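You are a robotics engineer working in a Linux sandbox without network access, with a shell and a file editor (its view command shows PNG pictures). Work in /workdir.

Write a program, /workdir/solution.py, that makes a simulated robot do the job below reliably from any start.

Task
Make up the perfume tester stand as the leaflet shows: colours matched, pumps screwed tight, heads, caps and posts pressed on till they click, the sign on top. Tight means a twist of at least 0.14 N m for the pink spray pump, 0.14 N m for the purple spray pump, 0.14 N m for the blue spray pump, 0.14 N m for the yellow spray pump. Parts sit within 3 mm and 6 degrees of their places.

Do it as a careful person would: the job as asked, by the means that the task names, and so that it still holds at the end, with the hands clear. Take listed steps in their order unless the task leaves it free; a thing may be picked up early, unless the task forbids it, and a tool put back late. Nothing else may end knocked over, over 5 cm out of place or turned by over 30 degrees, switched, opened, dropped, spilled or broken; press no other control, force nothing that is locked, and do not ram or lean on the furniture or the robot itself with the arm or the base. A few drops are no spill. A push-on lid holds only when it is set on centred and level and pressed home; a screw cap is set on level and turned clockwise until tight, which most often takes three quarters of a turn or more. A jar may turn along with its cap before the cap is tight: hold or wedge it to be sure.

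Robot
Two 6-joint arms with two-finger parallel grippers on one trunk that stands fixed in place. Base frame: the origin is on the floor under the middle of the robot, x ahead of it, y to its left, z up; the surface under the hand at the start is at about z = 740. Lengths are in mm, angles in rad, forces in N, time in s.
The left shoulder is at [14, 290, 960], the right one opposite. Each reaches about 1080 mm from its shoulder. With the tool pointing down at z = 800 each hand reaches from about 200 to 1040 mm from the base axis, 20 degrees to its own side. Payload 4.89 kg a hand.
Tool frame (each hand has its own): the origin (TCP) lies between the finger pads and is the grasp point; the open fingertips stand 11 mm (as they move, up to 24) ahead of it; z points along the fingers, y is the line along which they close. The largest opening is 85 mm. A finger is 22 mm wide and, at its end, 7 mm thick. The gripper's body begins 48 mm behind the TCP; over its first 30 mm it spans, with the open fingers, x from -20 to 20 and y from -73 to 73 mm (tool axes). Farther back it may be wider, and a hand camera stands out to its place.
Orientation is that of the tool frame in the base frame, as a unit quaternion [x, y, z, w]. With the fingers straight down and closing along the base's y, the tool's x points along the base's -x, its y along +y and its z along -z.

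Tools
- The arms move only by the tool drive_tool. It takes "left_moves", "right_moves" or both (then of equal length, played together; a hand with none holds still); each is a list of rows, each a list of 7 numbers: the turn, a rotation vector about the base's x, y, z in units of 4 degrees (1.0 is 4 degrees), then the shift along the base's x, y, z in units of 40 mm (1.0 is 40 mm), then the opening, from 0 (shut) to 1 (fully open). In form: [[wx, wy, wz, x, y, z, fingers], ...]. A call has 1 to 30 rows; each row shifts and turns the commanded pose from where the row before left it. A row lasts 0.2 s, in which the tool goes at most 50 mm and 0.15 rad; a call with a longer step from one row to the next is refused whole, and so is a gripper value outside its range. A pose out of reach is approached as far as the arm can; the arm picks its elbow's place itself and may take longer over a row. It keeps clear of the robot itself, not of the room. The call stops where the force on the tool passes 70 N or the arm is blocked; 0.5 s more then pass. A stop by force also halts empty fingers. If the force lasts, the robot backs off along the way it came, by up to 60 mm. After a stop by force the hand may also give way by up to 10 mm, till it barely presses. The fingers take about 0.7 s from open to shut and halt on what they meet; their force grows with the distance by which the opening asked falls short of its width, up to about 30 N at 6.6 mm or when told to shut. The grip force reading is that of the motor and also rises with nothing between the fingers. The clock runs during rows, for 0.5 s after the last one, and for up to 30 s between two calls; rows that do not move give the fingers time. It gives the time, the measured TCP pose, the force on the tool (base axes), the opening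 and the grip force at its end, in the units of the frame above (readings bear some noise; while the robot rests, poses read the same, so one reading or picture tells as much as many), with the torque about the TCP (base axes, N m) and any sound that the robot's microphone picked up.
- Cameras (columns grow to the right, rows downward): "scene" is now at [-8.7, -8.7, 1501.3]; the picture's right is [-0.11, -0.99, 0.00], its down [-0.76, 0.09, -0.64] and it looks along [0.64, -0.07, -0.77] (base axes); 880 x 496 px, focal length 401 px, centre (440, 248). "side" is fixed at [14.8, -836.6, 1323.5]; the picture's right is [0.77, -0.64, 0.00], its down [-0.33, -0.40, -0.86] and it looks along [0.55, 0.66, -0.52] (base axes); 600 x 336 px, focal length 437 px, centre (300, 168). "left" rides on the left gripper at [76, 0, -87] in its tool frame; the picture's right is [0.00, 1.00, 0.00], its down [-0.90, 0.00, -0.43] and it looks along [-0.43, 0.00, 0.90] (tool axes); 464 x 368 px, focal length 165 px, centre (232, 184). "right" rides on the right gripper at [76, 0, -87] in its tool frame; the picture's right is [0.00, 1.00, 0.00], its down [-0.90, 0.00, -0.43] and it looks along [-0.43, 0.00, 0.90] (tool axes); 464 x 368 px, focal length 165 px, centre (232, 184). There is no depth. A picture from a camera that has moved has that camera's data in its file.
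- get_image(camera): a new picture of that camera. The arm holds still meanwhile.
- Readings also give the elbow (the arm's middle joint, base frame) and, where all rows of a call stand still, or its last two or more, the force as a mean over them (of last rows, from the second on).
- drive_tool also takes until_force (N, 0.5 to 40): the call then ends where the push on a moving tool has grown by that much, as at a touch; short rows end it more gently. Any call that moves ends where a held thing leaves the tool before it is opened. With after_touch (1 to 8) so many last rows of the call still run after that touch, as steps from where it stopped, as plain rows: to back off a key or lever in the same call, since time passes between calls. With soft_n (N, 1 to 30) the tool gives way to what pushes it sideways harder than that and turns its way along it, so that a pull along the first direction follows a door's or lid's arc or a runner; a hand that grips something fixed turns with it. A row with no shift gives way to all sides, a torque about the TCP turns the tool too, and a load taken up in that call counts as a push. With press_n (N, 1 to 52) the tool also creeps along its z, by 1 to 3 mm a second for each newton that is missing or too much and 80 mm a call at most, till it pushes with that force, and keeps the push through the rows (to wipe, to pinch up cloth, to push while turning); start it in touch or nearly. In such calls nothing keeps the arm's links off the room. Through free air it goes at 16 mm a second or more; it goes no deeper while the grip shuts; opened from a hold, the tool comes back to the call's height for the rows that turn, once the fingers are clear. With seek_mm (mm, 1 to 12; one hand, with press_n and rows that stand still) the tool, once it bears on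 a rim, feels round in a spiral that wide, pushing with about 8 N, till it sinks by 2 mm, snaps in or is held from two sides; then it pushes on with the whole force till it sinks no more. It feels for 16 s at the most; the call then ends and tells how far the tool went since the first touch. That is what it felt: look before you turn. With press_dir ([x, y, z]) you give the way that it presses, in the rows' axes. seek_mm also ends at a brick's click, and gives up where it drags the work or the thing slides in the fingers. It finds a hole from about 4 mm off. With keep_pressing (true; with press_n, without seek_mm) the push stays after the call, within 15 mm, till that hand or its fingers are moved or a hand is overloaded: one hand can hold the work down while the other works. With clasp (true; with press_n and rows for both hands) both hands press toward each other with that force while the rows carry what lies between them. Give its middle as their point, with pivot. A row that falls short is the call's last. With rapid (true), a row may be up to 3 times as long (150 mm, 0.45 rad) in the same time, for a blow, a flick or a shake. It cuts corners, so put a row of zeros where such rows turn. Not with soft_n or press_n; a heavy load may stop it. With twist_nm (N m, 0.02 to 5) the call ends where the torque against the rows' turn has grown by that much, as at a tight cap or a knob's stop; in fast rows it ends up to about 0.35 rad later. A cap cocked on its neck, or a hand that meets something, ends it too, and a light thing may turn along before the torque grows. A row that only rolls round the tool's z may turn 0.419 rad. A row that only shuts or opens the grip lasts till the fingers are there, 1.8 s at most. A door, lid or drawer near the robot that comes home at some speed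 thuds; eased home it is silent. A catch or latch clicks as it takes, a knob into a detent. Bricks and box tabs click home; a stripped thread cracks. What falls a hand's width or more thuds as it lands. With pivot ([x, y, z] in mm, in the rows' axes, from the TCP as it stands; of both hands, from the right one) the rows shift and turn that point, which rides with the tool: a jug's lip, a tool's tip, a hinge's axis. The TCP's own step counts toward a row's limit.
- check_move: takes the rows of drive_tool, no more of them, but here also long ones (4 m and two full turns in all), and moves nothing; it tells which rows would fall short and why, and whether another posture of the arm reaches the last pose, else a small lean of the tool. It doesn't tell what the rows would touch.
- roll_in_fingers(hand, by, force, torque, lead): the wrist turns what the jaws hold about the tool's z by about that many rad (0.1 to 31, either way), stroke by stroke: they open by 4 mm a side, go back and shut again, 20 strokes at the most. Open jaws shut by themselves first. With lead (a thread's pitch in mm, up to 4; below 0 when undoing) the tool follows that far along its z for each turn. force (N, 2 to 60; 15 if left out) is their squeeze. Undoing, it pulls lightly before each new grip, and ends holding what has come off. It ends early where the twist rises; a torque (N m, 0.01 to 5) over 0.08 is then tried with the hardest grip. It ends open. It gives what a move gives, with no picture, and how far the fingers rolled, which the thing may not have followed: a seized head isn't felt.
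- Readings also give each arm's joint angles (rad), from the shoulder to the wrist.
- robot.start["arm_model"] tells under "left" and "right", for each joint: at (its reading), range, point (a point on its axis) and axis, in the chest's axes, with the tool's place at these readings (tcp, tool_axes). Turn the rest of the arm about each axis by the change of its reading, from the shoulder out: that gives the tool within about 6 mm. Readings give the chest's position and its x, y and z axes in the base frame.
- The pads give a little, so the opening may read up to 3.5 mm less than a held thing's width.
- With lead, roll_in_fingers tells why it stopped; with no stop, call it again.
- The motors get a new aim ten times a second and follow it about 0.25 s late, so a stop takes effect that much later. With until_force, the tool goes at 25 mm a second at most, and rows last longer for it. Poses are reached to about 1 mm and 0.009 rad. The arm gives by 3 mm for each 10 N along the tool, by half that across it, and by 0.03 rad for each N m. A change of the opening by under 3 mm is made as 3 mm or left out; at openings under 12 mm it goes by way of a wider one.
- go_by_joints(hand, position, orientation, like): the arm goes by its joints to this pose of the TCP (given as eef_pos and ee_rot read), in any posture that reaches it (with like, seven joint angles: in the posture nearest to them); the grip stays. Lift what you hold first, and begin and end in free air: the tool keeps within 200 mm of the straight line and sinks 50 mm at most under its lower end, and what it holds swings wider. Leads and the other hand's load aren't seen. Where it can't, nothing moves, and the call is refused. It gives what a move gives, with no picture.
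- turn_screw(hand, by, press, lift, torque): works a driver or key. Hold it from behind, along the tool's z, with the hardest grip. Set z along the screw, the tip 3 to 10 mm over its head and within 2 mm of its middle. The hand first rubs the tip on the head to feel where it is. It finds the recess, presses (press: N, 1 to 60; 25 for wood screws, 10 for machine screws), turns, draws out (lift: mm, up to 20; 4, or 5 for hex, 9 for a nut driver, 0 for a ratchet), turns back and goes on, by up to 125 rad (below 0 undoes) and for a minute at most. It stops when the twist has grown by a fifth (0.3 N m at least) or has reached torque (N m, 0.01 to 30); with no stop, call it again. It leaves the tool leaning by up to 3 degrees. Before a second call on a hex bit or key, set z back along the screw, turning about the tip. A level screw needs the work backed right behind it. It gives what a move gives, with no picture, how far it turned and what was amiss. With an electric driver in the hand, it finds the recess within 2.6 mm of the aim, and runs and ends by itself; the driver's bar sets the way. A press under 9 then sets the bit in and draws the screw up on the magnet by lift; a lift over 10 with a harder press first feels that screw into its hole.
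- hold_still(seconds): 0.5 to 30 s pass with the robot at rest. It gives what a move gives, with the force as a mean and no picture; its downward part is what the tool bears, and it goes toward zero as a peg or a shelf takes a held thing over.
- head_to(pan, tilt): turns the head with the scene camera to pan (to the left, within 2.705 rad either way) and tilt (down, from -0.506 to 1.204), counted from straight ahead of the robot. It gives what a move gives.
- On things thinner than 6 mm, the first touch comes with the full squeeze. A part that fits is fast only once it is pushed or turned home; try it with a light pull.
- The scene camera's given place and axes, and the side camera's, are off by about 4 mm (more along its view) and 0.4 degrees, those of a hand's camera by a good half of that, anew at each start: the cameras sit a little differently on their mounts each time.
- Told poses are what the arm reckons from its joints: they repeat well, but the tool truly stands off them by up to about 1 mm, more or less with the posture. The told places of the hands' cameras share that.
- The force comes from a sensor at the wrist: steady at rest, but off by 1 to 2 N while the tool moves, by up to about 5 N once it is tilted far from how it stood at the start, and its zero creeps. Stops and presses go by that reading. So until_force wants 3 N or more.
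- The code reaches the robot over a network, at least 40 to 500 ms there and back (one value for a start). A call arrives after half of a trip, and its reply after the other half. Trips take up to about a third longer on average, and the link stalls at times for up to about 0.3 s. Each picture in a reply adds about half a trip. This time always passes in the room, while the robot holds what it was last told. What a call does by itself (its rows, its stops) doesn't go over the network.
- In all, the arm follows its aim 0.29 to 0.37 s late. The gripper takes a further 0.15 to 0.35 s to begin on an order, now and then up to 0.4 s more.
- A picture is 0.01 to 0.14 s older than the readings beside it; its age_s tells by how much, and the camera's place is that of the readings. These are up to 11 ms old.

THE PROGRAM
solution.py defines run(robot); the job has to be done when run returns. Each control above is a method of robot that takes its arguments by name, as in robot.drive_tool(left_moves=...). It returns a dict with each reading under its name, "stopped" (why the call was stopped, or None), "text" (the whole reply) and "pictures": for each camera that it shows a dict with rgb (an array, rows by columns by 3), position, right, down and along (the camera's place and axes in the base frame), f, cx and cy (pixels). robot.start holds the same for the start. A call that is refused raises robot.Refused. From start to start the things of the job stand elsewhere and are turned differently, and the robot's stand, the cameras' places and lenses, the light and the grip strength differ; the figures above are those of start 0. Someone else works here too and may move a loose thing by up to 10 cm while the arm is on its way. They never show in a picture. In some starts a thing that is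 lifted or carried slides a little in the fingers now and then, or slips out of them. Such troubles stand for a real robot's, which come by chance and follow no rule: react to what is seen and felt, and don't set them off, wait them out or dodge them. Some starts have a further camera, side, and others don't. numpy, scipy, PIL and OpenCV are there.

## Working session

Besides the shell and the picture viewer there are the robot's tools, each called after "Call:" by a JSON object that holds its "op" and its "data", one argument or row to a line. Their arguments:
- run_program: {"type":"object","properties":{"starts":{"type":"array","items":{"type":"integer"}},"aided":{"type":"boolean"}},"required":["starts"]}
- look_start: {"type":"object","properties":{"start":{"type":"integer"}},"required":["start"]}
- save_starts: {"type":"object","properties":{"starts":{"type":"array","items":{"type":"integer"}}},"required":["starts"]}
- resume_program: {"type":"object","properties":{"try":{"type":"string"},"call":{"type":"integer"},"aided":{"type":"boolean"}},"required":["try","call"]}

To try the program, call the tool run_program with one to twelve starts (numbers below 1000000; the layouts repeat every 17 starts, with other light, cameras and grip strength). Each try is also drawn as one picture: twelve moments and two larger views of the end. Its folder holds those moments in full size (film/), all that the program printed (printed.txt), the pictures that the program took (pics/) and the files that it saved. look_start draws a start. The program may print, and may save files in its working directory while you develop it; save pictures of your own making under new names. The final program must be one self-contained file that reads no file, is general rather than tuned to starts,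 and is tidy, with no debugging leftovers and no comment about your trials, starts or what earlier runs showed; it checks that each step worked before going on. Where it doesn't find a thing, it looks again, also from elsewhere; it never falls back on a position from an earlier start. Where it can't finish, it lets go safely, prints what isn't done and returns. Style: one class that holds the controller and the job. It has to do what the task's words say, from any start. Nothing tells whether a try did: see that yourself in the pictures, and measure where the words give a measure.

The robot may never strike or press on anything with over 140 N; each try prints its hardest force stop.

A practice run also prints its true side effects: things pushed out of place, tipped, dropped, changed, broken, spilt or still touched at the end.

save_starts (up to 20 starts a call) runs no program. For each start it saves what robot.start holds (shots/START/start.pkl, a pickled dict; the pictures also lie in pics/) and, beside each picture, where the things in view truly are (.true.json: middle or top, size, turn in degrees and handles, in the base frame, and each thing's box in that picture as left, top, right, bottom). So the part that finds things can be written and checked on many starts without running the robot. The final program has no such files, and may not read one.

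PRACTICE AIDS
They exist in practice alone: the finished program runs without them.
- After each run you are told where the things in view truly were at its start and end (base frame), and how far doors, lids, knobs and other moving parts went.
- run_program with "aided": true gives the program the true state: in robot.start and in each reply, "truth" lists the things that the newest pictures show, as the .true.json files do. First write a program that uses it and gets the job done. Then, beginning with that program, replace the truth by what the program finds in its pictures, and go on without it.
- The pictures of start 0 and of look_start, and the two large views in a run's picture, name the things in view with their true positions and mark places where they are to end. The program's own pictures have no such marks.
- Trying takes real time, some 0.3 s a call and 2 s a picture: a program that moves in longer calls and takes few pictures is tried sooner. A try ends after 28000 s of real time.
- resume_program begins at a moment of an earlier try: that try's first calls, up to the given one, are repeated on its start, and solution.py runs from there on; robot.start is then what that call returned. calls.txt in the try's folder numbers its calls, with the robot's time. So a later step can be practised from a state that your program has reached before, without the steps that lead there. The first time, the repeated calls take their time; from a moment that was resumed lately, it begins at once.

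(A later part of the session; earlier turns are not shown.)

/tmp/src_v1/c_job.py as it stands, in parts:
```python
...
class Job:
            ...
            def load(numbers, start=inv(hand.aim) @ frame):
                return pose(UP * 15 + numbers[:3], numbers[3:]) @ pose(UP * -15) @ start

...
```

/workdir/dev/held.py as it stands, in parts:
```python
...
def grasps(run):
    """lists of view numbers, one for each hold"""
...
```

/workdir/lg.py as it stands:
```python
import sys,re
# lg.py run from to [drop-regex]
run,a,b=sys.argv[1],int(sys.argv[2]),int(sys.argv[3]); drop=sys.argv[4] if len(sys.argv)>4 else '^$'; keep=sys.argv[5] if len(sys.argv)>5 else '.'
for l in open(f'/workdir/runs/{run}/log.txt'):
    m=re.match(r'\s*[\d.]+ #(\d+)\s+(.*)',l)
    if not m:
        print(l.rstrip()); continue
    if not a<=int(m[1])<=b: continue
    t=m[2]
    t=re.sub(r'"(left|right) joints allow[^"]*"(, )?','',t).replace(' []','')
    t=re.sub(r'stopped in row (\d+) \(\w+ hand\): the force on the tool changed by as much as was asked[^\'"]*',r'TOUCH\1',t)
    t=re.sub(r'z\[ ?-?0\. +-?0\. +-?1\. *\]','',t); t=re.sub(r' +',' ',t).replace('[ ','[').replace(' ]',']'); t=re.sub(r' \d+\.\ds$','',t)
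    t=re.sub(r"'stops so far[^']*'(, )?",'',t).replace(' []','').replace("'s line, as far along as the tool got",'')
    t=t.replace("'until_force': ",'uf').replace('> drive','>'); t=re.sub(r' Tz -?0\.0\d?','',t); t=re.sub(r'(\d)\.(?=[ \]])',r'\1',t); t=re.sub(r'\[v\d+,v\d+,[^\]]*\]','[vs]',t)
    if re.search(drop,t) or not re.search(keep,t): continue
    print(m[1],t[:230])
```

View /workdir/view/a.png

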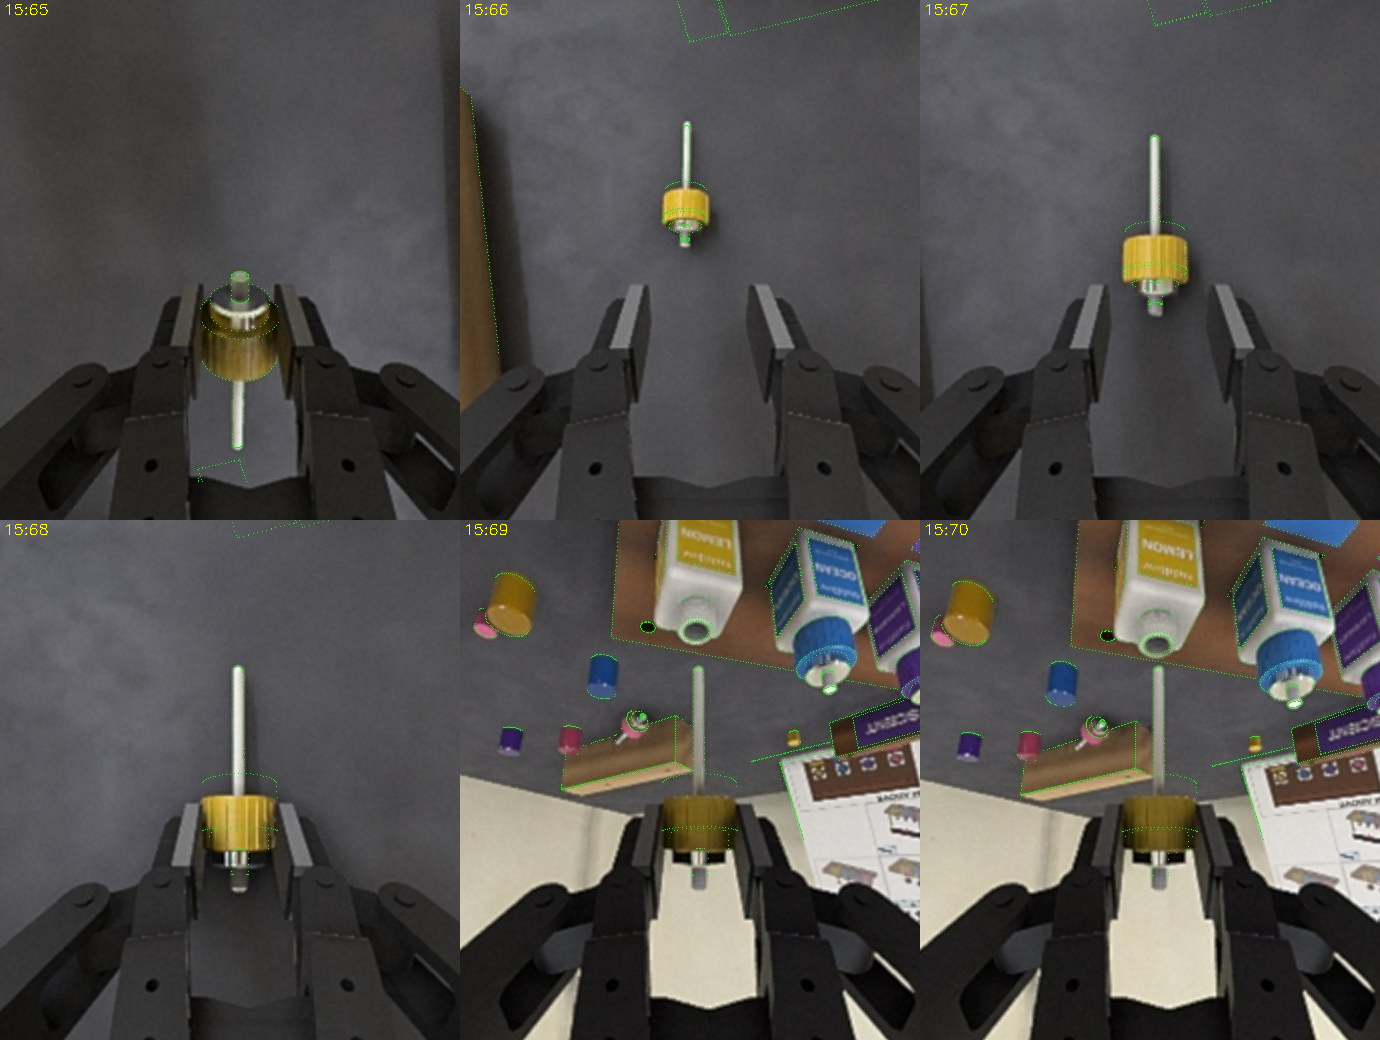

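```bash
cd /workdir; export OMP_NUM_THREADS=1 OPENBLAS_NUM_THREADS=1; cat > dev/t6.py <<'EOF'
import sys; sys.path[:0]=['/workdir/dev']
from chk import *
import collections
RR=RUNS[1:]+[f'014_start{s}' for s in (2,8,9,15)]
C=collections.Counter(); seq=[]
for run in RR:
    for g in grasps(run):
        d=raw(run,g[0]); kind,col=d['things'][d['held']][:2]
        if kind!='pump': continue
        T=[[ (t['tilt'],t['centre'][2]) for t in raw(run,n)['truth'] if t['name']==col+' spray pump'] for n in (g[0]-1,g[0])]
        L=inv(d['load']); ln=round(np.degrees(np.arctan2(-L[0,2],-L[2,2]))/15)*15
        if all(T): C[(T[0][0],T[1][0][0])]+=1; seq.append((run,g[0],T[0][0][0],T[1][0][0],ln))
for k in sorted(C): print(k,C[k])
pickle.dump(seq,open('/tmp/pumps.pkl','wb'))
EOF
python dev/t6.py
```

```text
((0, 793.0), 0) 1
((85, 752.0), 86) 23
((85, 752.0), 87) 9
((85, 752.0), 88) 1
((85, 752.0), 89) 1
((90, 754.0), 90) 10
((90, 754.0), 91) 1
((90, 755.0), 90) 47
```

```bash
cd /workdir; export OMP_NUM_THREADS=1 OPENBLAS_NUM_THREADS=1; python - <<'EOF'
import sys; sys.path[:0]=['/workdir/dev']
from chk import *
seq=pickle.load(open('/tmp/pumps.pkl','rb')); seen=set(); o=[]
for run,n,a,b,ln in seq:
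    d=raw(run,n); col=d['things'][d['held']][1]
    if (run,col) in seen: o.append(f"{run[1:3]}_{run[9:]}:{n} {a}>{b} ({ln})")
    seen.add((run,col))
print('; '.join(o))
EOF
python lg.py 014_start2 173 200 'search|measure the|below|sight_seat' | cut -c1-175 | head -60
```

```text
10_3:80 85>86 (-45); 10_4:59 90>90 (90); 10_4:63 90>90 (-45); 10_4:74 85>86 (-45); 10_6:64 85>87 (-45); 10_6:75 85>86 (-45); 10_7:68 85>86 (90); 10_7:72 85>86 (90); 10_7:83 90>90 (-45); 10_9:71 85>86 (-45); 10_9:77 85>86 (-45); 10_10:61 85>86 (-45); 10_10:67 85>86 (-45); 10_10:73 85>86 (-45); 10_10:83 90>90 (-45); 10_10:94 90>90 (90); 10_11:82 85>86 (-45); 10_11:93 85>86 (90); 10_11:97 85>86 (-45); 10_12:74 85>86 (-45); 10_12:80 85>87 (-45); 14_2:51 85>89 (-45); 14_2:59 85>88 (-45); 14_2:70 90>91 (-60); 14_2:78 90>90 (-45); 14_2:90 90>90 (-45); 14_2:112 85>86 (-45); 14_2:120 85>86 (-45); 14_2:128 85>86 (-60); 14_2:136 85>87 (-45); 14_2:154 90>90 (-90); 14_2:158 85>86 (-45); 14_2:166 85>87 (-60); 14_8:72 85>87 (-45); 14_8:80 85>86 (-45); 14_9:74 85>86 (-45); 14_9:82 85>86 (-60); 14_9:90 85>87 (-45); 14_9:98 85>86 (-60); 14_15:68 85>87 (-45); 14_15:76 85>86 (-45); 14_15:84 85>87 (-45); 14_15:92 85>87 (-45)
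173 > r 3 [626.7, -151.9, 903.3] F [-0.4, -0.4, 1.0] w 27.9 45.0
173 advance yellow pump None
173 set_down right
174 > r 19 [573.6, 200.3, 830.8] F [0.3, -0.9, -0.6] w 27.9 45.0
175 look 56
175 best_fit yellow pump [v56] sup 0.49 col 0.82 d[0.31 0.27 -0.02] r[0.02 -0.02 -0.13]
176 > r 2 {uf4} [573.2, 200.4, 821.2] F [0.5, -1.0, -1.7] w 27.9 44.9
177 > r 9 {uf4} [573.3, 200.3, 780.5] F [0.3, -0.5, -1.2] w 27.9 44.6
178 > r 10 {uf4} [573.2, 200.3, 770.9] F [0.8, -0.6, -0.4] w 27.9 45.0 ["TOUCH10"]
178 release right
179 > r 2 [573.2, 200.3, 770.9] F [0.9, -0.8, -1.2] w 36.8 0.1
180 > r 4 [590.5, 183.4, 808.8] F [0.3, -0.2, -1.6] w 36.8 0.0
180 advance yellow pump plan(yellow pump right cost=8.5 w=29.4 lean=-45 at=[574.83 199.73 770.92]z[-0.39 0.36 -0.84]y-42.8)
180 fetch plan(yellow pump right cost=8.5 w=29.4 lean=-45 at=[574.83 199.73 770.92]z[-0.39 0.36 -0.84]y-42.8)
181 > r 6 [613.8, 163.0, 855.2] F [0.2, -0.9, -1.4] w 36.8 0.1
182 look 57
182 best_fit yellow pump [v57] sup 0.63 col 0.61 d[-2.28 1.92 0] r[-0 -0 -0.59]
182 sight yellow pump right -> True
183 > r 3 {uf5} [607.5, 168.8, 846.9] F [0.8, -1.2, -1.3] w 36.8 0.0
184 > r 13 {uf5} [583.2, 190.1, 795.9] F [0.2, -0.9, -1.3] w 36.8 0.1
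185 look 58
185 best_fit yellow pump [v58] sup 0.70 col 0.78 d[-0.75 0.85 -0] r[0 0 -0.05]
185 sight yellow pump right -> True
186 > r 3 {uf5} [581.4, 192.7, 792.4] F [1.1, -0.2, -0.8] w 36.8 0.0
187 > r 6 {uf5} [573.1, 200.3, 774.5] F [0.4, -0.6, -1.2] w 36.8 0.0
188 > r 4 {uf5} [571.7, 202.0, 771.3] F [0.5, -0.7, -1.3] w 36.8 0.1
189 > r 2 [571.8, 202.0, 771.4] F [0.6, -0.8, -1.2] w 28.3 45.0
190 look 59
190 best_fit yellow pump [v59] sup 0.64 col 0.82 d[0.18 -1 0.07] r[-0.01 0.04 0.15]
191 > r 3 [571.8, 201.9, 801.5] F [0.0, -0.7, -2.1] w 28.3 45.0
191 insert right [636.8 -154.64 820]y-15.0
192 > r 19 [583.1, 126.2, 960.0] F [1.0, 0.1, -0.8] w 0.0 36.3 ['heard: thud', 'stopped in row 7 (right hand): the held thing left the tool; the commanded pose is now the meas
192 !! insert RuntimeError('stopped in row 7 (right hand): the held thing left the tool; the commanded pose is now the measured one')
192 !! advance RuntimeError('stopped in row 7 (right hand): the held thing left the tool; the commanded pose is now the measured one')
192 recover 
193 > r 3 [583.1, 126.2, 960.0] F [0.6, -0.1, -1.0] w 0.0 35.9
193 lose yellow pump
193 release right
194 > r 2 [583.1, 126.2, 960.0] F [0.6, -0.2, -0.9] w 10.0 0.0
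195 > r 4 [589.8, 112.6, 1002.8] F [0.2, -0.2, -2.0] w 10.0 0.1
195 advance yellow pump None
195 locate yellow pump
195 park right
196 > r 21 [330.5, -599.5, 1079.4] F [0.0, 0.1, -1.0] w 10.0 0.1
197 > l 25 [632.6, 205.2, 960.6] F [0.7, 0.5, 0.1] w 43.9 0.1
198 look 60
199 > l 15 [506.0, 205.6, 960.6] F [0.2, -0.3, 0.0] w 43.9 0.0
200 look 61
```

```bash
cd /workdir; ls; wc -l src/*.py; ls runs | tail -20
```

```text
build.py
dev
lg.py
mont.py
pics
runs
shots
solution.py
src
st.py
start0
view
z.py
  281 src/a_geometry.py
  242 src/b_sight.py
  830 src/c_job.py
   91 src/d_dev.py
 1444 total
010_start11
010_start12
010_start2
010_start3
010_start4
010_start5
010_start6
010_start7
010_start8
010_start9
011_start3
012_start7
013_start15
013_start2
013_start8
013_start9
014_start15
014_start2
014_start8
014_start9
```

```bash
cd /workdir; cat src/a_geometry.py
```

```text
"""Makes up the perfume tester stand: bottles, pumps, heads, caps, posts and sign.

Things are found by matching solid models against the colours in several pictures and are then
measured by their edges from close by. Every grasp is chosen for reach and room, and every step is
checked by touch, sound and sight. Lengths are in mm; poses are 4x4 matrices in the base frame.
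"""
import contextlib
import copy
import functools
import itertools
from types import SimpleNamespace as Record

import cv2
import numpy as np
from numpy.linalg import inv, norm
from scipy.spatial import ConvexHull, cKDTree
from scipy.spatial.transform import Rotation

TABLE = 740.0
UP = np.array([0.0, 0.0, 1.0])
HANDS = {"left": 1, "right": -1}
COLOURS = ("pink", "purple", "blue", "yellow")


# ---------------------------------------------------------------- poses

def pose(place=(0, 0, 0), turn=(0, 0, 0)):
    """The pose, or stack of poses, with this place and rotation vector."""
    place, turn = np.broadcast_arrays(np.asarray(place, float), np.asarray(turn, float))
    out = np.zeros(place.shape[:-1] + (4, 4))
    out[..., :3, :3] = Rotation.from_rotvec(np.array(turn).reshape(-1, 3)).as_matrix().reshape(*place.shape, 3)
    out[..., :3, 3], out[..., 3, 3] = place, 1
    return out


def spun(angle):
    return pose(turn=np.multiply.outer(angle, UP))


def spins(count):
    return spun(np.arange(count) * 2 * np.pi / count)


def pitched(degrees):
    return pose(turn=(0, np.radians(degrees), 0))


def nudged(frame, shift=(0, 0, 0), turn=(0, 0, 0)):
    """The pose shifted, and turned about its own origin, both in base axes."""
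    out = pose(turn=turn) @ frame
    out[..., :3, 3] = frame[..., :3, 3] + shift
    return out


def at_height(frame, z):
    return nudged(frame, UP * (z - frame[2, 3]))


def drawn_back(tool, distance):
    return tool @ pose(np.multiply.outer(distance, -UP))


def step_between(start, end):
    return end[:3, 3] - start[:3, 3], Rotation.from_matrix(end[:3, :3] @ start[:3, :3].T).as_rotvec()


def placed(frame, points):
    return points @ np.swapaxes(frame[..., :3, :3], -1, -2) + frame[..., None, :3, 3]


def unit(vectors):
    return vectors / np.maximum(norm(vectors, axis=-1, keepdims=True), 1e-9)


def ramp(value, low, high):
    return np.clip((value - low) / (high - low), 0, 1)


DOWN = pitched(180)


# ---------------------------------------------------------------- solid models

def circle(count=32):
    angle = np.arange(count) * 2 * np.pi / count
    return np.c_[np.cos(angle), np.sin(angle)] * 1.003


def rectangle(half_x, half_y, corner=0):
    signs = np.array([[1, 1], [-1, 1], [-1, -1], [1, -1]], float)
    if not corner:
        return signs * (half_x, half_y)
    angle = (np.linspace(0, np.pi / 2, 5) + np.arange(4)[:, None] * np.pi / 2).ravel()
    return np.repeat(signs * (half_x - corner, half_y - corner), 5, 0) + corner * np.c_[np.cos(angle), np.sin(angle)]


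def solid(outline, levels, stuff=None, frame=np.eye(4)):
    """A convex body: the outline, scaled at each (height, scale). Its edges come in short bits."""
    rings = placed(frame, np.array([np.c_[outline * scale, np.full(len(outline), z)] for z, scale in levels]))
    after = np.roll(rings, -1, 1)
    sides = unit(np.cross(after[:-1] - rings[:-1], rings[1:] - rings[:-1]))
    lid = np.broadcast_to(frame[:3, 2], (1, len(outline), 3))
    faces = np.vstack([-lid, sides, lid])

    def rows(*parts):
        return np.vstack([part.reshape(-1, 3) for part in parts])

    start, run = rows(rings, rings[:-1]), rows(after - rings, rings[1:] - rings[:-1])
    count = np.ceil(norm(run, axis=1) / 2.5 + 0.1).astype(int)
    edge = np.repeat(np.arange(len(start)), count)
    along = (np.arange(len(edge)) - (np.cumsum(count) - count)[edge] + 0.5) / count[edge]
    bits = np.stack([start[edge] + along[:, None] * run[edge], (run / count[:, None])[edge],
                     rows(faces[:-1], np.roll(sides, 1, 1))[edge], rows(faces[1:], sides)[edge]], 1)
    normals = rows(sides, lid[:, 0], -lid[:, 0])
    offsets = (normals * rows(rings[:-1], rings[-1, 0], rings[0, 0])).sum(1)
    return Record(corners=rows(rings), edges=bits, normals=normals, offsets=offsets, stuff=stuff)


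def rod(radius, bottom, top, stuff=None, at=(0, 0)):
    return solid(circle() * radius, [(bottom, 1), (top, 1)], stuff, pose((*at, 0)))


def box(half_x, half_y, bottom, top, stuff=None, at=(0, 0)):
    return solid(rectangle(half_x, half_y), [(bottom, 1), (top, 1)], stuff, pose((*at, 0)))


def label(half_height, half_width, centre, stuff, angle):
    """A thin upright sheet that faces along x, spun about z by the angle."""
    return solid(rectangle(half_height, half_width), [(0, 1), (0.2, 1)], stuff, spun(angle) @ pose(centre) @ pitched(90))


def scatter(body, count):
    """Evenly spread points on a body, their normals and the body's area; count is a function of the area."""
    hull = ConvexHull(body.corners)
    a, b, c = body.corners[hull.simplices.T]
    areas = np.cumsum(norm(np.cross(b - a, c - a), axis=1)) / 2
    index = np.arange(int(count(areas[-1]))) + 0.5
    face = np.searchsorted(areas, index / len(index) * areas[-1])
    u, v = np.sqrt(index * 0.7548777 % 1)[:, None], (index * 0.5698403 % 1)[:, None]
    return (1 - u) * a[face] + u * ((1 - v) * b[face] + v * c[face]), hull.equations[face, :3], areas[-1]


def within(points, bodies, grow=0.0):
    return np.any([(points @ body.normals.T < body.offsets + grow).all(1) for body in bodies], 0)


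def bottom_of(shape, frames):
    return placed(frames, shape.corners)[..., 2].min(-1)


def model(*bodies):
    """A thing's shape: its bodies and edges, a skin of points, and fewer points that carry its colours."""
    skin = [scatter(body, lambda area: min(area / 10, 25 * area ** 0.45))[0] for body in bodies]
    samples = []
    for body in bodies:
        points, normals, area = scatter(body, lambda area: 10 + 0.8 * area ** 0.5)
        shown = ~within(points + 0.1 * normals, bodies) & bool(body.stuff)
        samples += [(point, normal * 8 * area ** 0.6 / len(points), body.stuff)
                    for point, normal in zip(points[shown], normals[shown])]
    edges, corners = np.vstack([body.edges for body in bodies]), np.vstack([body.corners for body in bodies])
    return Record(bodies=bodies, edges=edges, skin=np.vstack(skin + [edges[::2, 0]]),
                  corners=corners, middle=(corners.min(0) + corners.max(0))[None] / 2,
                  points=np.array([s[0] for s in samples]), facing=np.array([s[1] for s in samples]),
                  stuffs=np.array([s[2] for s in samples]))


POCKETS = [(x, -24) for x in (-105, -35, 35, 105)]
TAGS = [(x, -55.5) for x, _ in POCKETS]
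POST_HOLES = [(-120, 48), (120, 48)]
BLOCK_HOLES = [(-30, 0), (30, 0)]
RACK_HOLES = [(x, 0) for x in (-84, -28, 28, 84)]


def shape_of(kind, colour):
    if kind == "leaflet":
        bare = [box(15, 250, -1.1, -1, "table", (-17, 0)), *[box(60, 20, -1.1, -1, "table", (60, y)) for y in (-233, 233)]]
        return model(solid(rectangle(2, 211), [(0, 1), (315, 1)], "print", pitched(32)), *bare)
    if kind == "stand":
        return model(box(145, 66, 0, 30, "wood"), *[box(18.75, 18.75, 29.9, 30.15, None, at) for at in POCKETS],
                     *[box(22.2, 6.7, 30, 30.4, "tag", at) for at in TAGS],
                     *[rod(5.2, 29.9, 30.15, None, at) for at in POST_HOLES])
    if kind == "rack":
        return model(box(110, 20, 0, 64, "pale"))
    if kind == "block":
        return model(box(55, 18, 0, 25, "pale"))
    if kind == "sign":
        return model(box(135, 9, 0, 50, "wood"), *[rod(4.5, 49.9, 50.15, None, (x, 0)) for x, _ in POST_HOLES],
                     *[label(21, 105, (9, 0, 25), "purple", angle) for angle in (np.pi / 2, -np.pi / 2)])
    if kind == "post":
        return model(rod(4.6, -19.5, 0, "yellow"), rod(6.7, 0, 115.2, "yellow"), rod(3.7, 115.2, 138.6, "yellow"))
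    if kind == "bottle":
        levels = [(0, 0.83), (0.9, 0.95), (3, 1), (69, 1), (71.1, 0.95), (72, 0.83)]
        return model(solid(rectangle(18, 18, 4.3), levels, "white"), rod(8.4, 72, 85, "white"), rod(6.1, 84.9, 85.15),
                     *[label(19.7, 13.7, (18, 0, 46), colour, k * np.pi / 2) for k in range(4)])
    if kind == "pump":
        return model(solid(circle(), [(-55.7, 0.7), (-54, 2.15), (0, 2.15)], "white"), rod(14.55, 0, 18.6, colour),
                     rod(10.6, 18.6, 24.5), rod(3, 24.5, 33.6))
    radius, height, bore = {"head": (7.65, 16.1, 3.3), "cap": (13.5, 32, 11.2)}[kind]
    return model(solid(circle(), [(0, radius), (height - 0.7, radius), (height, radius - 0.7)], colour),
                 rod(bore, -0.15, 0.1))


def fingertip(opening):
    """How far the fingertips stand ahead of the TCP."""
    return min(24, np.sqrt(57.15 ** 2 - (opening / 2 - 4.9) ** 2) - 32)


@functools.cache
def gripper(opening):
    """The hand's shape in the tool frame, with a skin that is finest near the fingertips."""
    half, tip = opening / 2, fingertip(opening)
    bodies = [box(31, 40, -100, -62), rod(40, -200, -90), box(14, 22, -124, -82, None, (-42, 0)),
              box(36, 24, -126, -83, None, (66, 0))]
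    knee = -60 - half * 0.5
    links = [(11, [(half, tip - 38), (half + 7, tip - 38), (half + 7, tip), (half, tip)]),
             (8, [(half + 7, tip - 42), (half + 19, tip - 42), (half + 13, tip - 8), (half + 7, tip - 4)]),
             (14, [(half + 7, tip - 40), (half + 32, tip - 43), (half + 34, tip - 52), (70, knee), (70, knee - 12), (30, -92)]),
             (20, [(half + 1, tip - 40), (half + 14, tip - 40), (half + 15, tip - 50), (22, -84), (6, -84), (6, -74)])]
    for side, (width, outline) in itertools.product((0, np.pi), links):
        bodies.append(solid(np.array(outline)[ConvexHull(outline).vertices], [(-width, 1), (width, 1)], None,
                            pose(turn=side * UP) @ pose(turn=np.full(3, 2 * np.pi / 27 ** 0.5))))
    shape = model(*bodies)
    cell = np.where(shape.skin[:, 2:] > -20, 4, 11)
    shape.skin = shape.skin[np.unique(np.c_[shape.skin // cell, cell], axis=0, return_index=True)[1]]
    return shape


GRIPS = {  # the stretch of the axis that the pads may take, the width there, the tool's best lean from it, a cost
    "bottle": [(45, 69, 36, 0, 0)], "pump": [(4, 18.6, 29.4, -45, 0), (-36, -14, 4.3, -90, 8)],
    "head": [(3, 16, 15.8, 0, 0)], "cap": [(11, 32, 27.4, 0, 0)],
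    "post": [(117, 138, 7.9, 0, 0), (76, 115, 14, 0, 3)], "sign": [(24, 50, 18, 0, 0)]}


@functools.cache
def holds_for(kind):
    """Ways to hold a kind of part, the best first. The pads are to take much of it, and well off their edges."""
    holds, skin, aside = {}, shape_of(kind, None).skin, -28 * (kind == "sign")
    for (low, high, width, best, extra), lean, bite in itertools.product(
            GRIPS[kind], range(-135, 136, 15), range(12, -4, -3)):
        line, tip = np.linspace((aside, 0, low), (aside, 0, high), 31), fingertip(width)
        tools = pose(line) @ pitched(180 + lean) @ pose(UP * (bite - tip))
        x, _, z = placed(inv(tools), line).T
        cover = np.clip(np.minimum(11 - abs(x), tip - z), 0, 8).mean(0) * (high - low)
        corners = placed(tools, np.array([[-11, 0, tip], [11, 0, tip]]))[..., 2]
        cover *= (abs(lean) > 90) | (corners.min(1) >= low)
        tool = tools[cover.argmax()]
        if cover.max() > 12 and not within(placed(inv(tool), skin), gripper(width + 8).bodies, 2.5).any():
            cost = extra + abs(lean - best) / 15 + 3 * (15 < lean < 75) + 200 / cover.max()
            holds.setdefault((width, lean, bite * bool(lean)), Record(tool=tool, width=width, cost=cost, seats=low > 0))
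    return sorted(holds.values(), key=lambda hold: hold.cost)


# ---------------------------------------------------------------- arm

def arm_chain(arm, angles):
    """Tool poses for rows of joint angles, and a point and the direction of each joint's axis."""
    frame, points, axes = arm.chest, [], []
    for point, axis, angle in zip(arm.points, arm.axes, (angles - arm.zero).T):
        frame = frame @ pose(point, np.outer(angle, axis))
        points.append(frame[:, :3, 3])
        axes.append(frame[:, :3, :3] @ axis)
        frame = frame @ pose(-point)
    return frame @ arm.tool, np.stack(points, 1), np.stack(axes, 1)


def arm_angles(arm, tools):
    """Joint angles for tool poses, in the posture of the start, and whether they keep off the limits."""
    angles = np.tile(arm.zero, (len(tools), 1))
    for _ in range(40):
        now, points, axes = arm_chain(arm, angles)
        error = np.c_[(tools - now)[:, :3, 3] / 300, (tools - now)[:, :3, 2]]
        slope = np.dstack([np.cross(axes, now[:, None, :3, 3] - points) / 300, np.cross(axes, now[:, None, :3, 2])])
        step = np.linalg.solve(slope @ slope.transpose(0, 2, 1) + 1e-3 * np.eye(6), slope @ error[..., None])[..., 0]
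        angles = np.clip(angles + step / np.maximum(abs(step).max(1, keepdims=True) / 0.4, 1), *arm.limits.T)
        if abs(step).max() < 1e-5:
            break
    roll = np.arctan2((np.cross(now[:, :3, 0], tools[:, :3, 0]) * axes[:, 5]).sum(1),
                      (now[:, :3, 0] * tools[:, :3, 0]).sum(1))
    angles[:, 5] = (angles[:, 5] + roll + np.pi) % (2 * np.pi) - np.pi
    spare = np.minimum(angles - arm.limits[:, 0], arm.limits[:, 1] - angles)
    return angles, (norm(error, axis=1) < 3e-3) & (spare > (0.1, 0.1, 0.3, 0.1, 0.1, 0.1)).all(1)
```

```bash
cd /workdir; cat src/b_sight.py
```

```text
from a_geometry import *
# ---------------------------------------------------------------- pictures

HUES = {  # ranges of hue and of saturation, with the table taken as grey
    "pink": [(327, 361, 0.24, 1.1)], "purple": [(247, 293, 0.22, 1.1)], "blue": [(196, 230, 0.24, 1.1)],
    "yellow": [(41, 55, 0.3, 1.1), (31, 50, 0.6, 1.1)], "wood": [(15, 31, 0.22, 1.1)], "pale": [(30, 42, 0.25, 0.66)]}
EVIDENCE, SIZE = 60, 0.015
SHOWS = {"tag": COLOURS, "print": (*HUES, "white", "table")}


def view_of(picture):
    told = pose(picture["position"])
    told[:3, :3] = Rotation.from_matrix(np.transpose([picture[axis] for axis in ("right", "down", "along")])).as_matrix()
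    rgb = picture["rgb"]
    return Record(rgb=rgb, size=np.array(rgb.shape[1::-1]), told=told, frame=told, focal=picture["f"],
                  centre=np.array([picture["cx"], picture["cy"]]) - 0.5, hand_depth=np.full(rgb.shape[:2], np.inf, "f4"))


def pixel_of(view, points):
    """Where points, given in the camera's frame, lie in the picture."""
    return points[..., :2] / np.maximum(points[..., 2:], 1) * view.focal + view.centre


def lookup(view, points):
    """The nearest pixels of points in the camera's frame, and whether they are in the picture."""
    pixels = np.rint(pixel_of(view, points)).astype(int)
    kept = np.clip(pixels, 3, view.size - 4)
    return (kept[..., 1], kept[..., 0]), (kept == pixels).all(-1) & (points[..., 2] > 20)


def rays_of(view, columns, rows):
    columns, rows = np.broadcast_arrays(columns - view.centre[0], rows - view.centre[1])
    return np.stack([columns / view.focal, rows / view.focal, np.ones(rows.shape)], -1)


def on_level(view, rays, z):
    rays = rays @ view.frame[:3, :3].T
    return view.frame[:3, 3] + rays * ((z - view.frame[2, 3]) / np.minimum(rays[..., 2], -1e-3))[..., None]


def depth_of(rays, body, frame, grow=0.0):
    """The depth at which rays from the camera enter a body posed in the camera's frame; inf on a miss."""
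    normals = body.normals @ frame[:3, :3].T
    slope = np.tensordot(normals, rays, (1, -1))
    reach = (body.offsets + grow + normals @ frame[:3, 3]).reshape((-1,) + (1,) * (slope.ndim - 1))
    depth = reach / np.where(abs(slope) < 1e-9, 1e-9, slope)
    enter, leave = np.where(slope < 0, depth, 0).max(0), np.where(slope < 0, np.inf, depth).min(0)
    return np.where((0 < enter) & (enter < leave), enter, np.inf)


def wipe(view):
    view.depth = view.hand_depth.copy()
    view.spent = {stuff: np.zeros(view.depth.shape, bool) for stuff in SHOWS["print"]}


def draw(view, shape, frame):
    """Enters a known thing in a view: it hides what lies behind it, and its colours are accounted for."""
    frame = inv(view.frame) @ frame
    for body in shape.bodies:
        corners = placed(frame, body.corners)
        pixels = pixel_of(view, corners)
        low, high = np.clip([pixels.min(0) - 3, pixels.max(0) + 5], 0, view.size).astype(int)
        if corners[:, 2].max() < 1 or (low == high).any():
            continue
        window = np.s_[low[1]:high[1], low[0]:high[0]]
        depth = depth_of(rays_of(view, np.arange(low[0], high[0]), np.arange(low[1], high[1])[:, None]), body, frame)
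        view.depth[window] = np.minimum(view.depth[window], depth)
        covered = cv2.dilate(np.isfinite(depth).astype(np.uint8), np.ones((5, 5))) > 0
        for stuff in SHOWS.get(body.stuff, [body.stuff] if body.stuff else []):
            view.spent[stuff][window] |= covered


def table_colour(view):
    """The colour of the bare table in front of the robot, or None if too little of it is in view."""
    rows, columns = np.mgrid[:view.size[1]:3, :view.size[0]:3]
    rgb, spot = view.rgb[::3, ::3].astype(float), on_level(view, rays_of(view, columns, rows), TABLE)
    value = rgb.max(2)
    bare = (np.isinf(view.depth[::3, ::3]) & (abs(spot[..., :2] - (750, 0)) < (290, 620)).all(2)
            & (rgb.min(2) > 0.72 * value))
    if bare.sum() < 300:
        return None
    return np.median(rgb[bare & (abs(np.log((value + 1) / np.percentile(value[bare] + 1, 30))) < 0.3)], 0)


def sort_colours(view, grey):
    """For each stuff, a map of how well the pixels fit it, from -100 to 100."""
    rgb = cv2.GaussianBlur(view.rgb.astype("f4"), (0, 0), 0.6) / grey.astype("f4")
    hue, saturation, value = cv2.split(cv2.cvtColor(rgb, cv2.COLOR_RGB2HSV))
    maps = {stuff: ramp(value, 0.25, 0.45) * np.max([
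        ramp(abs((hue - (low + high) / 2 + 180) % 360 - 180) - (high - low) / 2, 2, -2)
        * ramp(saturation - least, -0.08, 0.08) * ramp(saturation - most, 0.05, -0.05)
        for low, high, least, most in ranges], 0) for stuff, ranges in HUES.items()}
    around = cv2.medianBlur(np.uint8(np.clip(value, 0.9, 1.3) * 100), 25) / 100
    maps["white"] = cv2.dilate(ramp(value / around, 1.1, 1.4) * ramp(saturation, 0.32, 0.2), np.ones((3, 3)))
    maps["tag"] = np.max([maps[colour] for colour in COLOURS], 0)
    maps["table"] = ramp(value, 1.7, 1.4) * ramp(saturation, 0.26, 0.16)
    paper = ramp(value, 1.45, 1.8) * ramp(saturation, 0.26, 0.16)
    ink = ramp(cv2.morphologyEx(value, cv2.MORPH_BLACKHAT, np.ones((7, 7))) / (value + 0.1), 0.15, 0.3)
    paper = cv2.morphologyEx(paper, cv2.MORPH_CLOSE, np.ones((15, 15)))
    maps["print"] = paper * ramp(cv2.blur(ink * paper, (61, 61)), 0.005, 0.02)
    view.maps = {stuff: np.int8(200 * chance - 100) for stuff, chance in maps.items()}


def unspent(view, stuff):
    return np.where(np.any([view.spent[one] for one in SHOWS.get(stuff, [stuff])], 0), 0, view.maps[stuff])


def matcher(views, shape, drawn=False):
    """A function that tells for poses how well the views' colours fit the shape (-1 to 1), and the share seen."""
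    stuffs, index = np.unique(shape.stuffs, return_inverse=True)
    maps = [np.array([view.maps[stuff] if drawn else unspent(view, stuff) for stuff in stuffs]) for view in views]
    glimpse = 0.02 * norm(shape.facing, axis=1).sum()

    def match(frames):
        agree, seen, whole = np.zeros((3, len(frames)))
        for view, fits in zip(views, maps):
            local = inv(view.frame) @ frames
            near = np.flatnonzero(local[:, 2, 3] > norm(local[:, :2, 3], axis=1) / 2 - 100)
            points = placed(local[near], shape.points)
            facing = shape.facing @ local[near, :3, :3].transpose(0, 2, 1)
            area = np.maximum(-np.einsum("nij,nij->ni", points, facing), 0)
            area *= view.focal ** 2 / np.maximum(np.einsum("nij,nij->ni", points, points), 90 ** 2) ** 1.5
            pixels, inside = lookup(view, points)
            whole[near] += area.sum(1)
            area *= inside & (points[..., 2] < view.depth[pixels] + 3)
            agree[near] += (area * fits[(index, *pixels)]).sum(1) / 100
            seen[near] += area.sum(1)
        return agree / (seen + 0.08 * whole + glimpse), seen / (whole + glimpse)

    return match


def guesses_for(views, shape, rests, chance, count=6000):
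    """Poses in which a shape rests in one of the given ways with a point of it on a pixel of that point's colour."""
    guesses, count = [np.empty((0, 4, 4))], count // len(views)
    for view, stuff in itertools.product(views, sorted(set(shape.stuffs) - {"white"})):
        rows, columns = np.nonzero(cv2.erode(np.uint8(unspent(view, stuff) > 30), np.ones((2, 2))) & np.isinf(view.hand_depth))
        if len(rows):
            pick = chance.integers(len(rows), size=count)
            frames = spun(chance.uniform(0, 2 * np.pi, count)) @ rests[chance.integers(len(rests), size=count)]
            point = placed(frames, chance.choice(shape.points[shape.stuffs == stuff], count)[:, None])[:, 0]
            guesses.append(nudged(frames, on_level(view, rays_of(view, columns[pick], rows[pick]), point[:, 2]) - point))
    return chance.permutation(np.vstack(guesses))


def climb(match, shape, frames, chance, stride):
    """Shakes the best of some poses on their level, ever more gently; gives the best pose and its match."""
    radius = norm(shape.corners[:, :2], axis=1).max() + np.ptp(shape.corners[:, 2]) / 4
    score = match(frames)[0]
    while True:
        order = np.argsort(-score)[:400]
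        rivals = np.tril(norm(frames[order, None, :3, 3] - frames[order, :3, 3], axis=2) < 30, -1).sum(1)
        order = order[rivals < (5 if stride > 2 else 24)][:24]
        frames, score = frames[order], score[order]
        if stride < 0.7:
            return frames[0], score[0]
        shake = chance.normal(0, stride, (240, 3))
        more = nudged(frames[np.arange(240) % len(frames)], shake * (1, 1, 0), shake * UP * 1.5 / radius)
        frames, score, stride = np.vstack([frames, more]), np.r_[score, match(more)[0]], stride * 0.65


def edges_in(view, shape, frame):
    """The bits of a shape's edges that show with the shape so posed in the camera's frame."""
    edges = shape.edges
    towards = unit(inv(frame)[:3, 3] - edges[:, 0])
    first, second = (towards * edges[:, 2]).sum(1), (towards * edges[:, 3]).sum(1)
    sharp = (edges[:, 2] * edges[:, 3]).sum(1) < 0.5
    edges = edges[(first * second < 0) | (sharp & (np.minimum(first, second) > 0.15))]
    points = placed(frame, edges[:, 0])
    pixels, shown = lookup(view, points)
    shown &= points[:, 2] < cv2.erode(view.depth, np.ones((3, 3)))[pixels] + 4
    for body in shape.bodies:
        shown &= depth_of(points, body, frame, -0.15) > 1
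    return edges[shown]


def trace_edges(view, shape, frame, reach):
    """Looks across each shown bit of edge for the picture's own edge, up to about reach pixels off."""
    edges = edges_in(view, shape, frame)
    if not len(edges):
        return None
    pixels = pixel_of(view, placed(frame, edges[:, 0]))
    run = pixel_of(view, placed(frame, edges[:, 0] + edges[:, 1])) - pixels
    across, steps = unit(run)[:, ::-1] * (1, -1), np.arange(-reach - 1.5, reach + 1.6, 0.5)
    grid = (pixels[:, None, None] + steps[:, None, None] * across[:, None, None]
            + np.array([[-1], [0], [1]]) * unit(run)[:, None, None]).reshape(len(edges), -1, 2).astype("f4")
    profile = cv2.remap(view.rgb.astype("f4"), grid, None, cv2.INTER_CUBIC, borderMode=cv2.BORDER_REPLICATE)
    profile = profile.reshape(len(edges), -1, 3, 3).mean(2) @ [[0.33, 0.8, 0.4], [0.33, -0.8, 0.4], [0.33, 0, -0.8]]
    rise = norm(profile[:, 4:] - profile[:, :-4], axis=2)
    before, middle, after, steps = rise[:, :-2], rise[:, 1:-1], rise[:, 2:], steps[3:-3]
    merit = np.sqrt(middle) * (middle >= before) * (middle > after) * np.exp(-0.5 * (steps / reach) ** 2)
    best = np.arange(len(edges)), merit.argmax(1)
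    offset = steps[best[1]] + 0.25 * (before - after)[best] / np.minimum((before - 2 * middle + after)[best], -1e-6)
    length, found = np.minimum(norm(run, axis=1), 3) / 3, merit[best] > 0
    return Record(points=edges[:, 0], pixels=pixels + across * (offset * found)[:, None], across=across, length=length,
                  weight=length * found * ramp(middle[best], 5, 20))


def fit_edges(scenes, spread, reaches=(4, 3, 2, 1.5, 1.5)):
    """Finds the numbers, expected within spread of zero, for which the models' edges lie on the pictures'.

    scenes(numbers) lists (view, shape, pose in the camera's frame). Also gives the share of edge confirmed.
    As the errors along an outline go together, each outline counts as a few measurements only.
    """
    stiffness, numbers = np.diag((0.5 / np.maximum(spread, 1e-4)) ** 2), np.zeros(len(spread))
    for reach in reaches:
        traces = [trace_edges(*scene, reach) for scene in scenes(numbers)]
        if not any(traces):
            return numbers, 0.0

        def misses(trial):
            return np.concatenate([((pixel_of(view, placed(frame, trace.points)) - trace.pixels) * trace.across).sum(1)
                                   for (view, _, frame), trace in zip(scenes(trial), traces) if trace])

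        weight, length = np.hstack([(trace.weight, trace.length) for trace in traces if trace])
        worth = weight * min(EVIDENCE * sum(map(bool, traces)) / length.sum(), 1)
        start = miss = misses(numbers)
        slope = np.transpose([(misses(numbers + step) - start) / 1e-5 for step in 1e-5 * np.eye(len(spread))])
        for _ in range(5):
            pull = slope.T * worth / (1 + (4 * miss / reach) ** 2) ** 1.5
            step = -np.linalg.solve(pull @ slope + stiffness, pull @ start + stiffness @ numbers)
            miss = start + slope @ step
        numbers = numbers + step
    return numbers, weight[abs(miss) < 0.7].sum() / (length.sum() + 1)


def fit_body(views, things, spread, pivot):
    """The change of pose that fits things, as one body, to the views' edges, and the share of edge confirmed.

    The spread tells how far they may shift along and turn about the pivot's axes. Their apparent size is a poor
    measure of their distance, so it is left free.
    """
    def change(numbers):
        return pivot @ pose(numbers[:3], numbers[3:6]) @ inv(pivot)

    def scenes(numbers):
        moved = change(numbers)
        return [(view, thing.shape, inv(nudged(view.frame, (view.frame - pivot)[:3, 3] * numbers[6])) @ moved @ thing.frame)
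                for view in views for thing in things]

    numbers, support = fit_edges(scenes, (*spread, SIZE))
    return change(numbers), support
```

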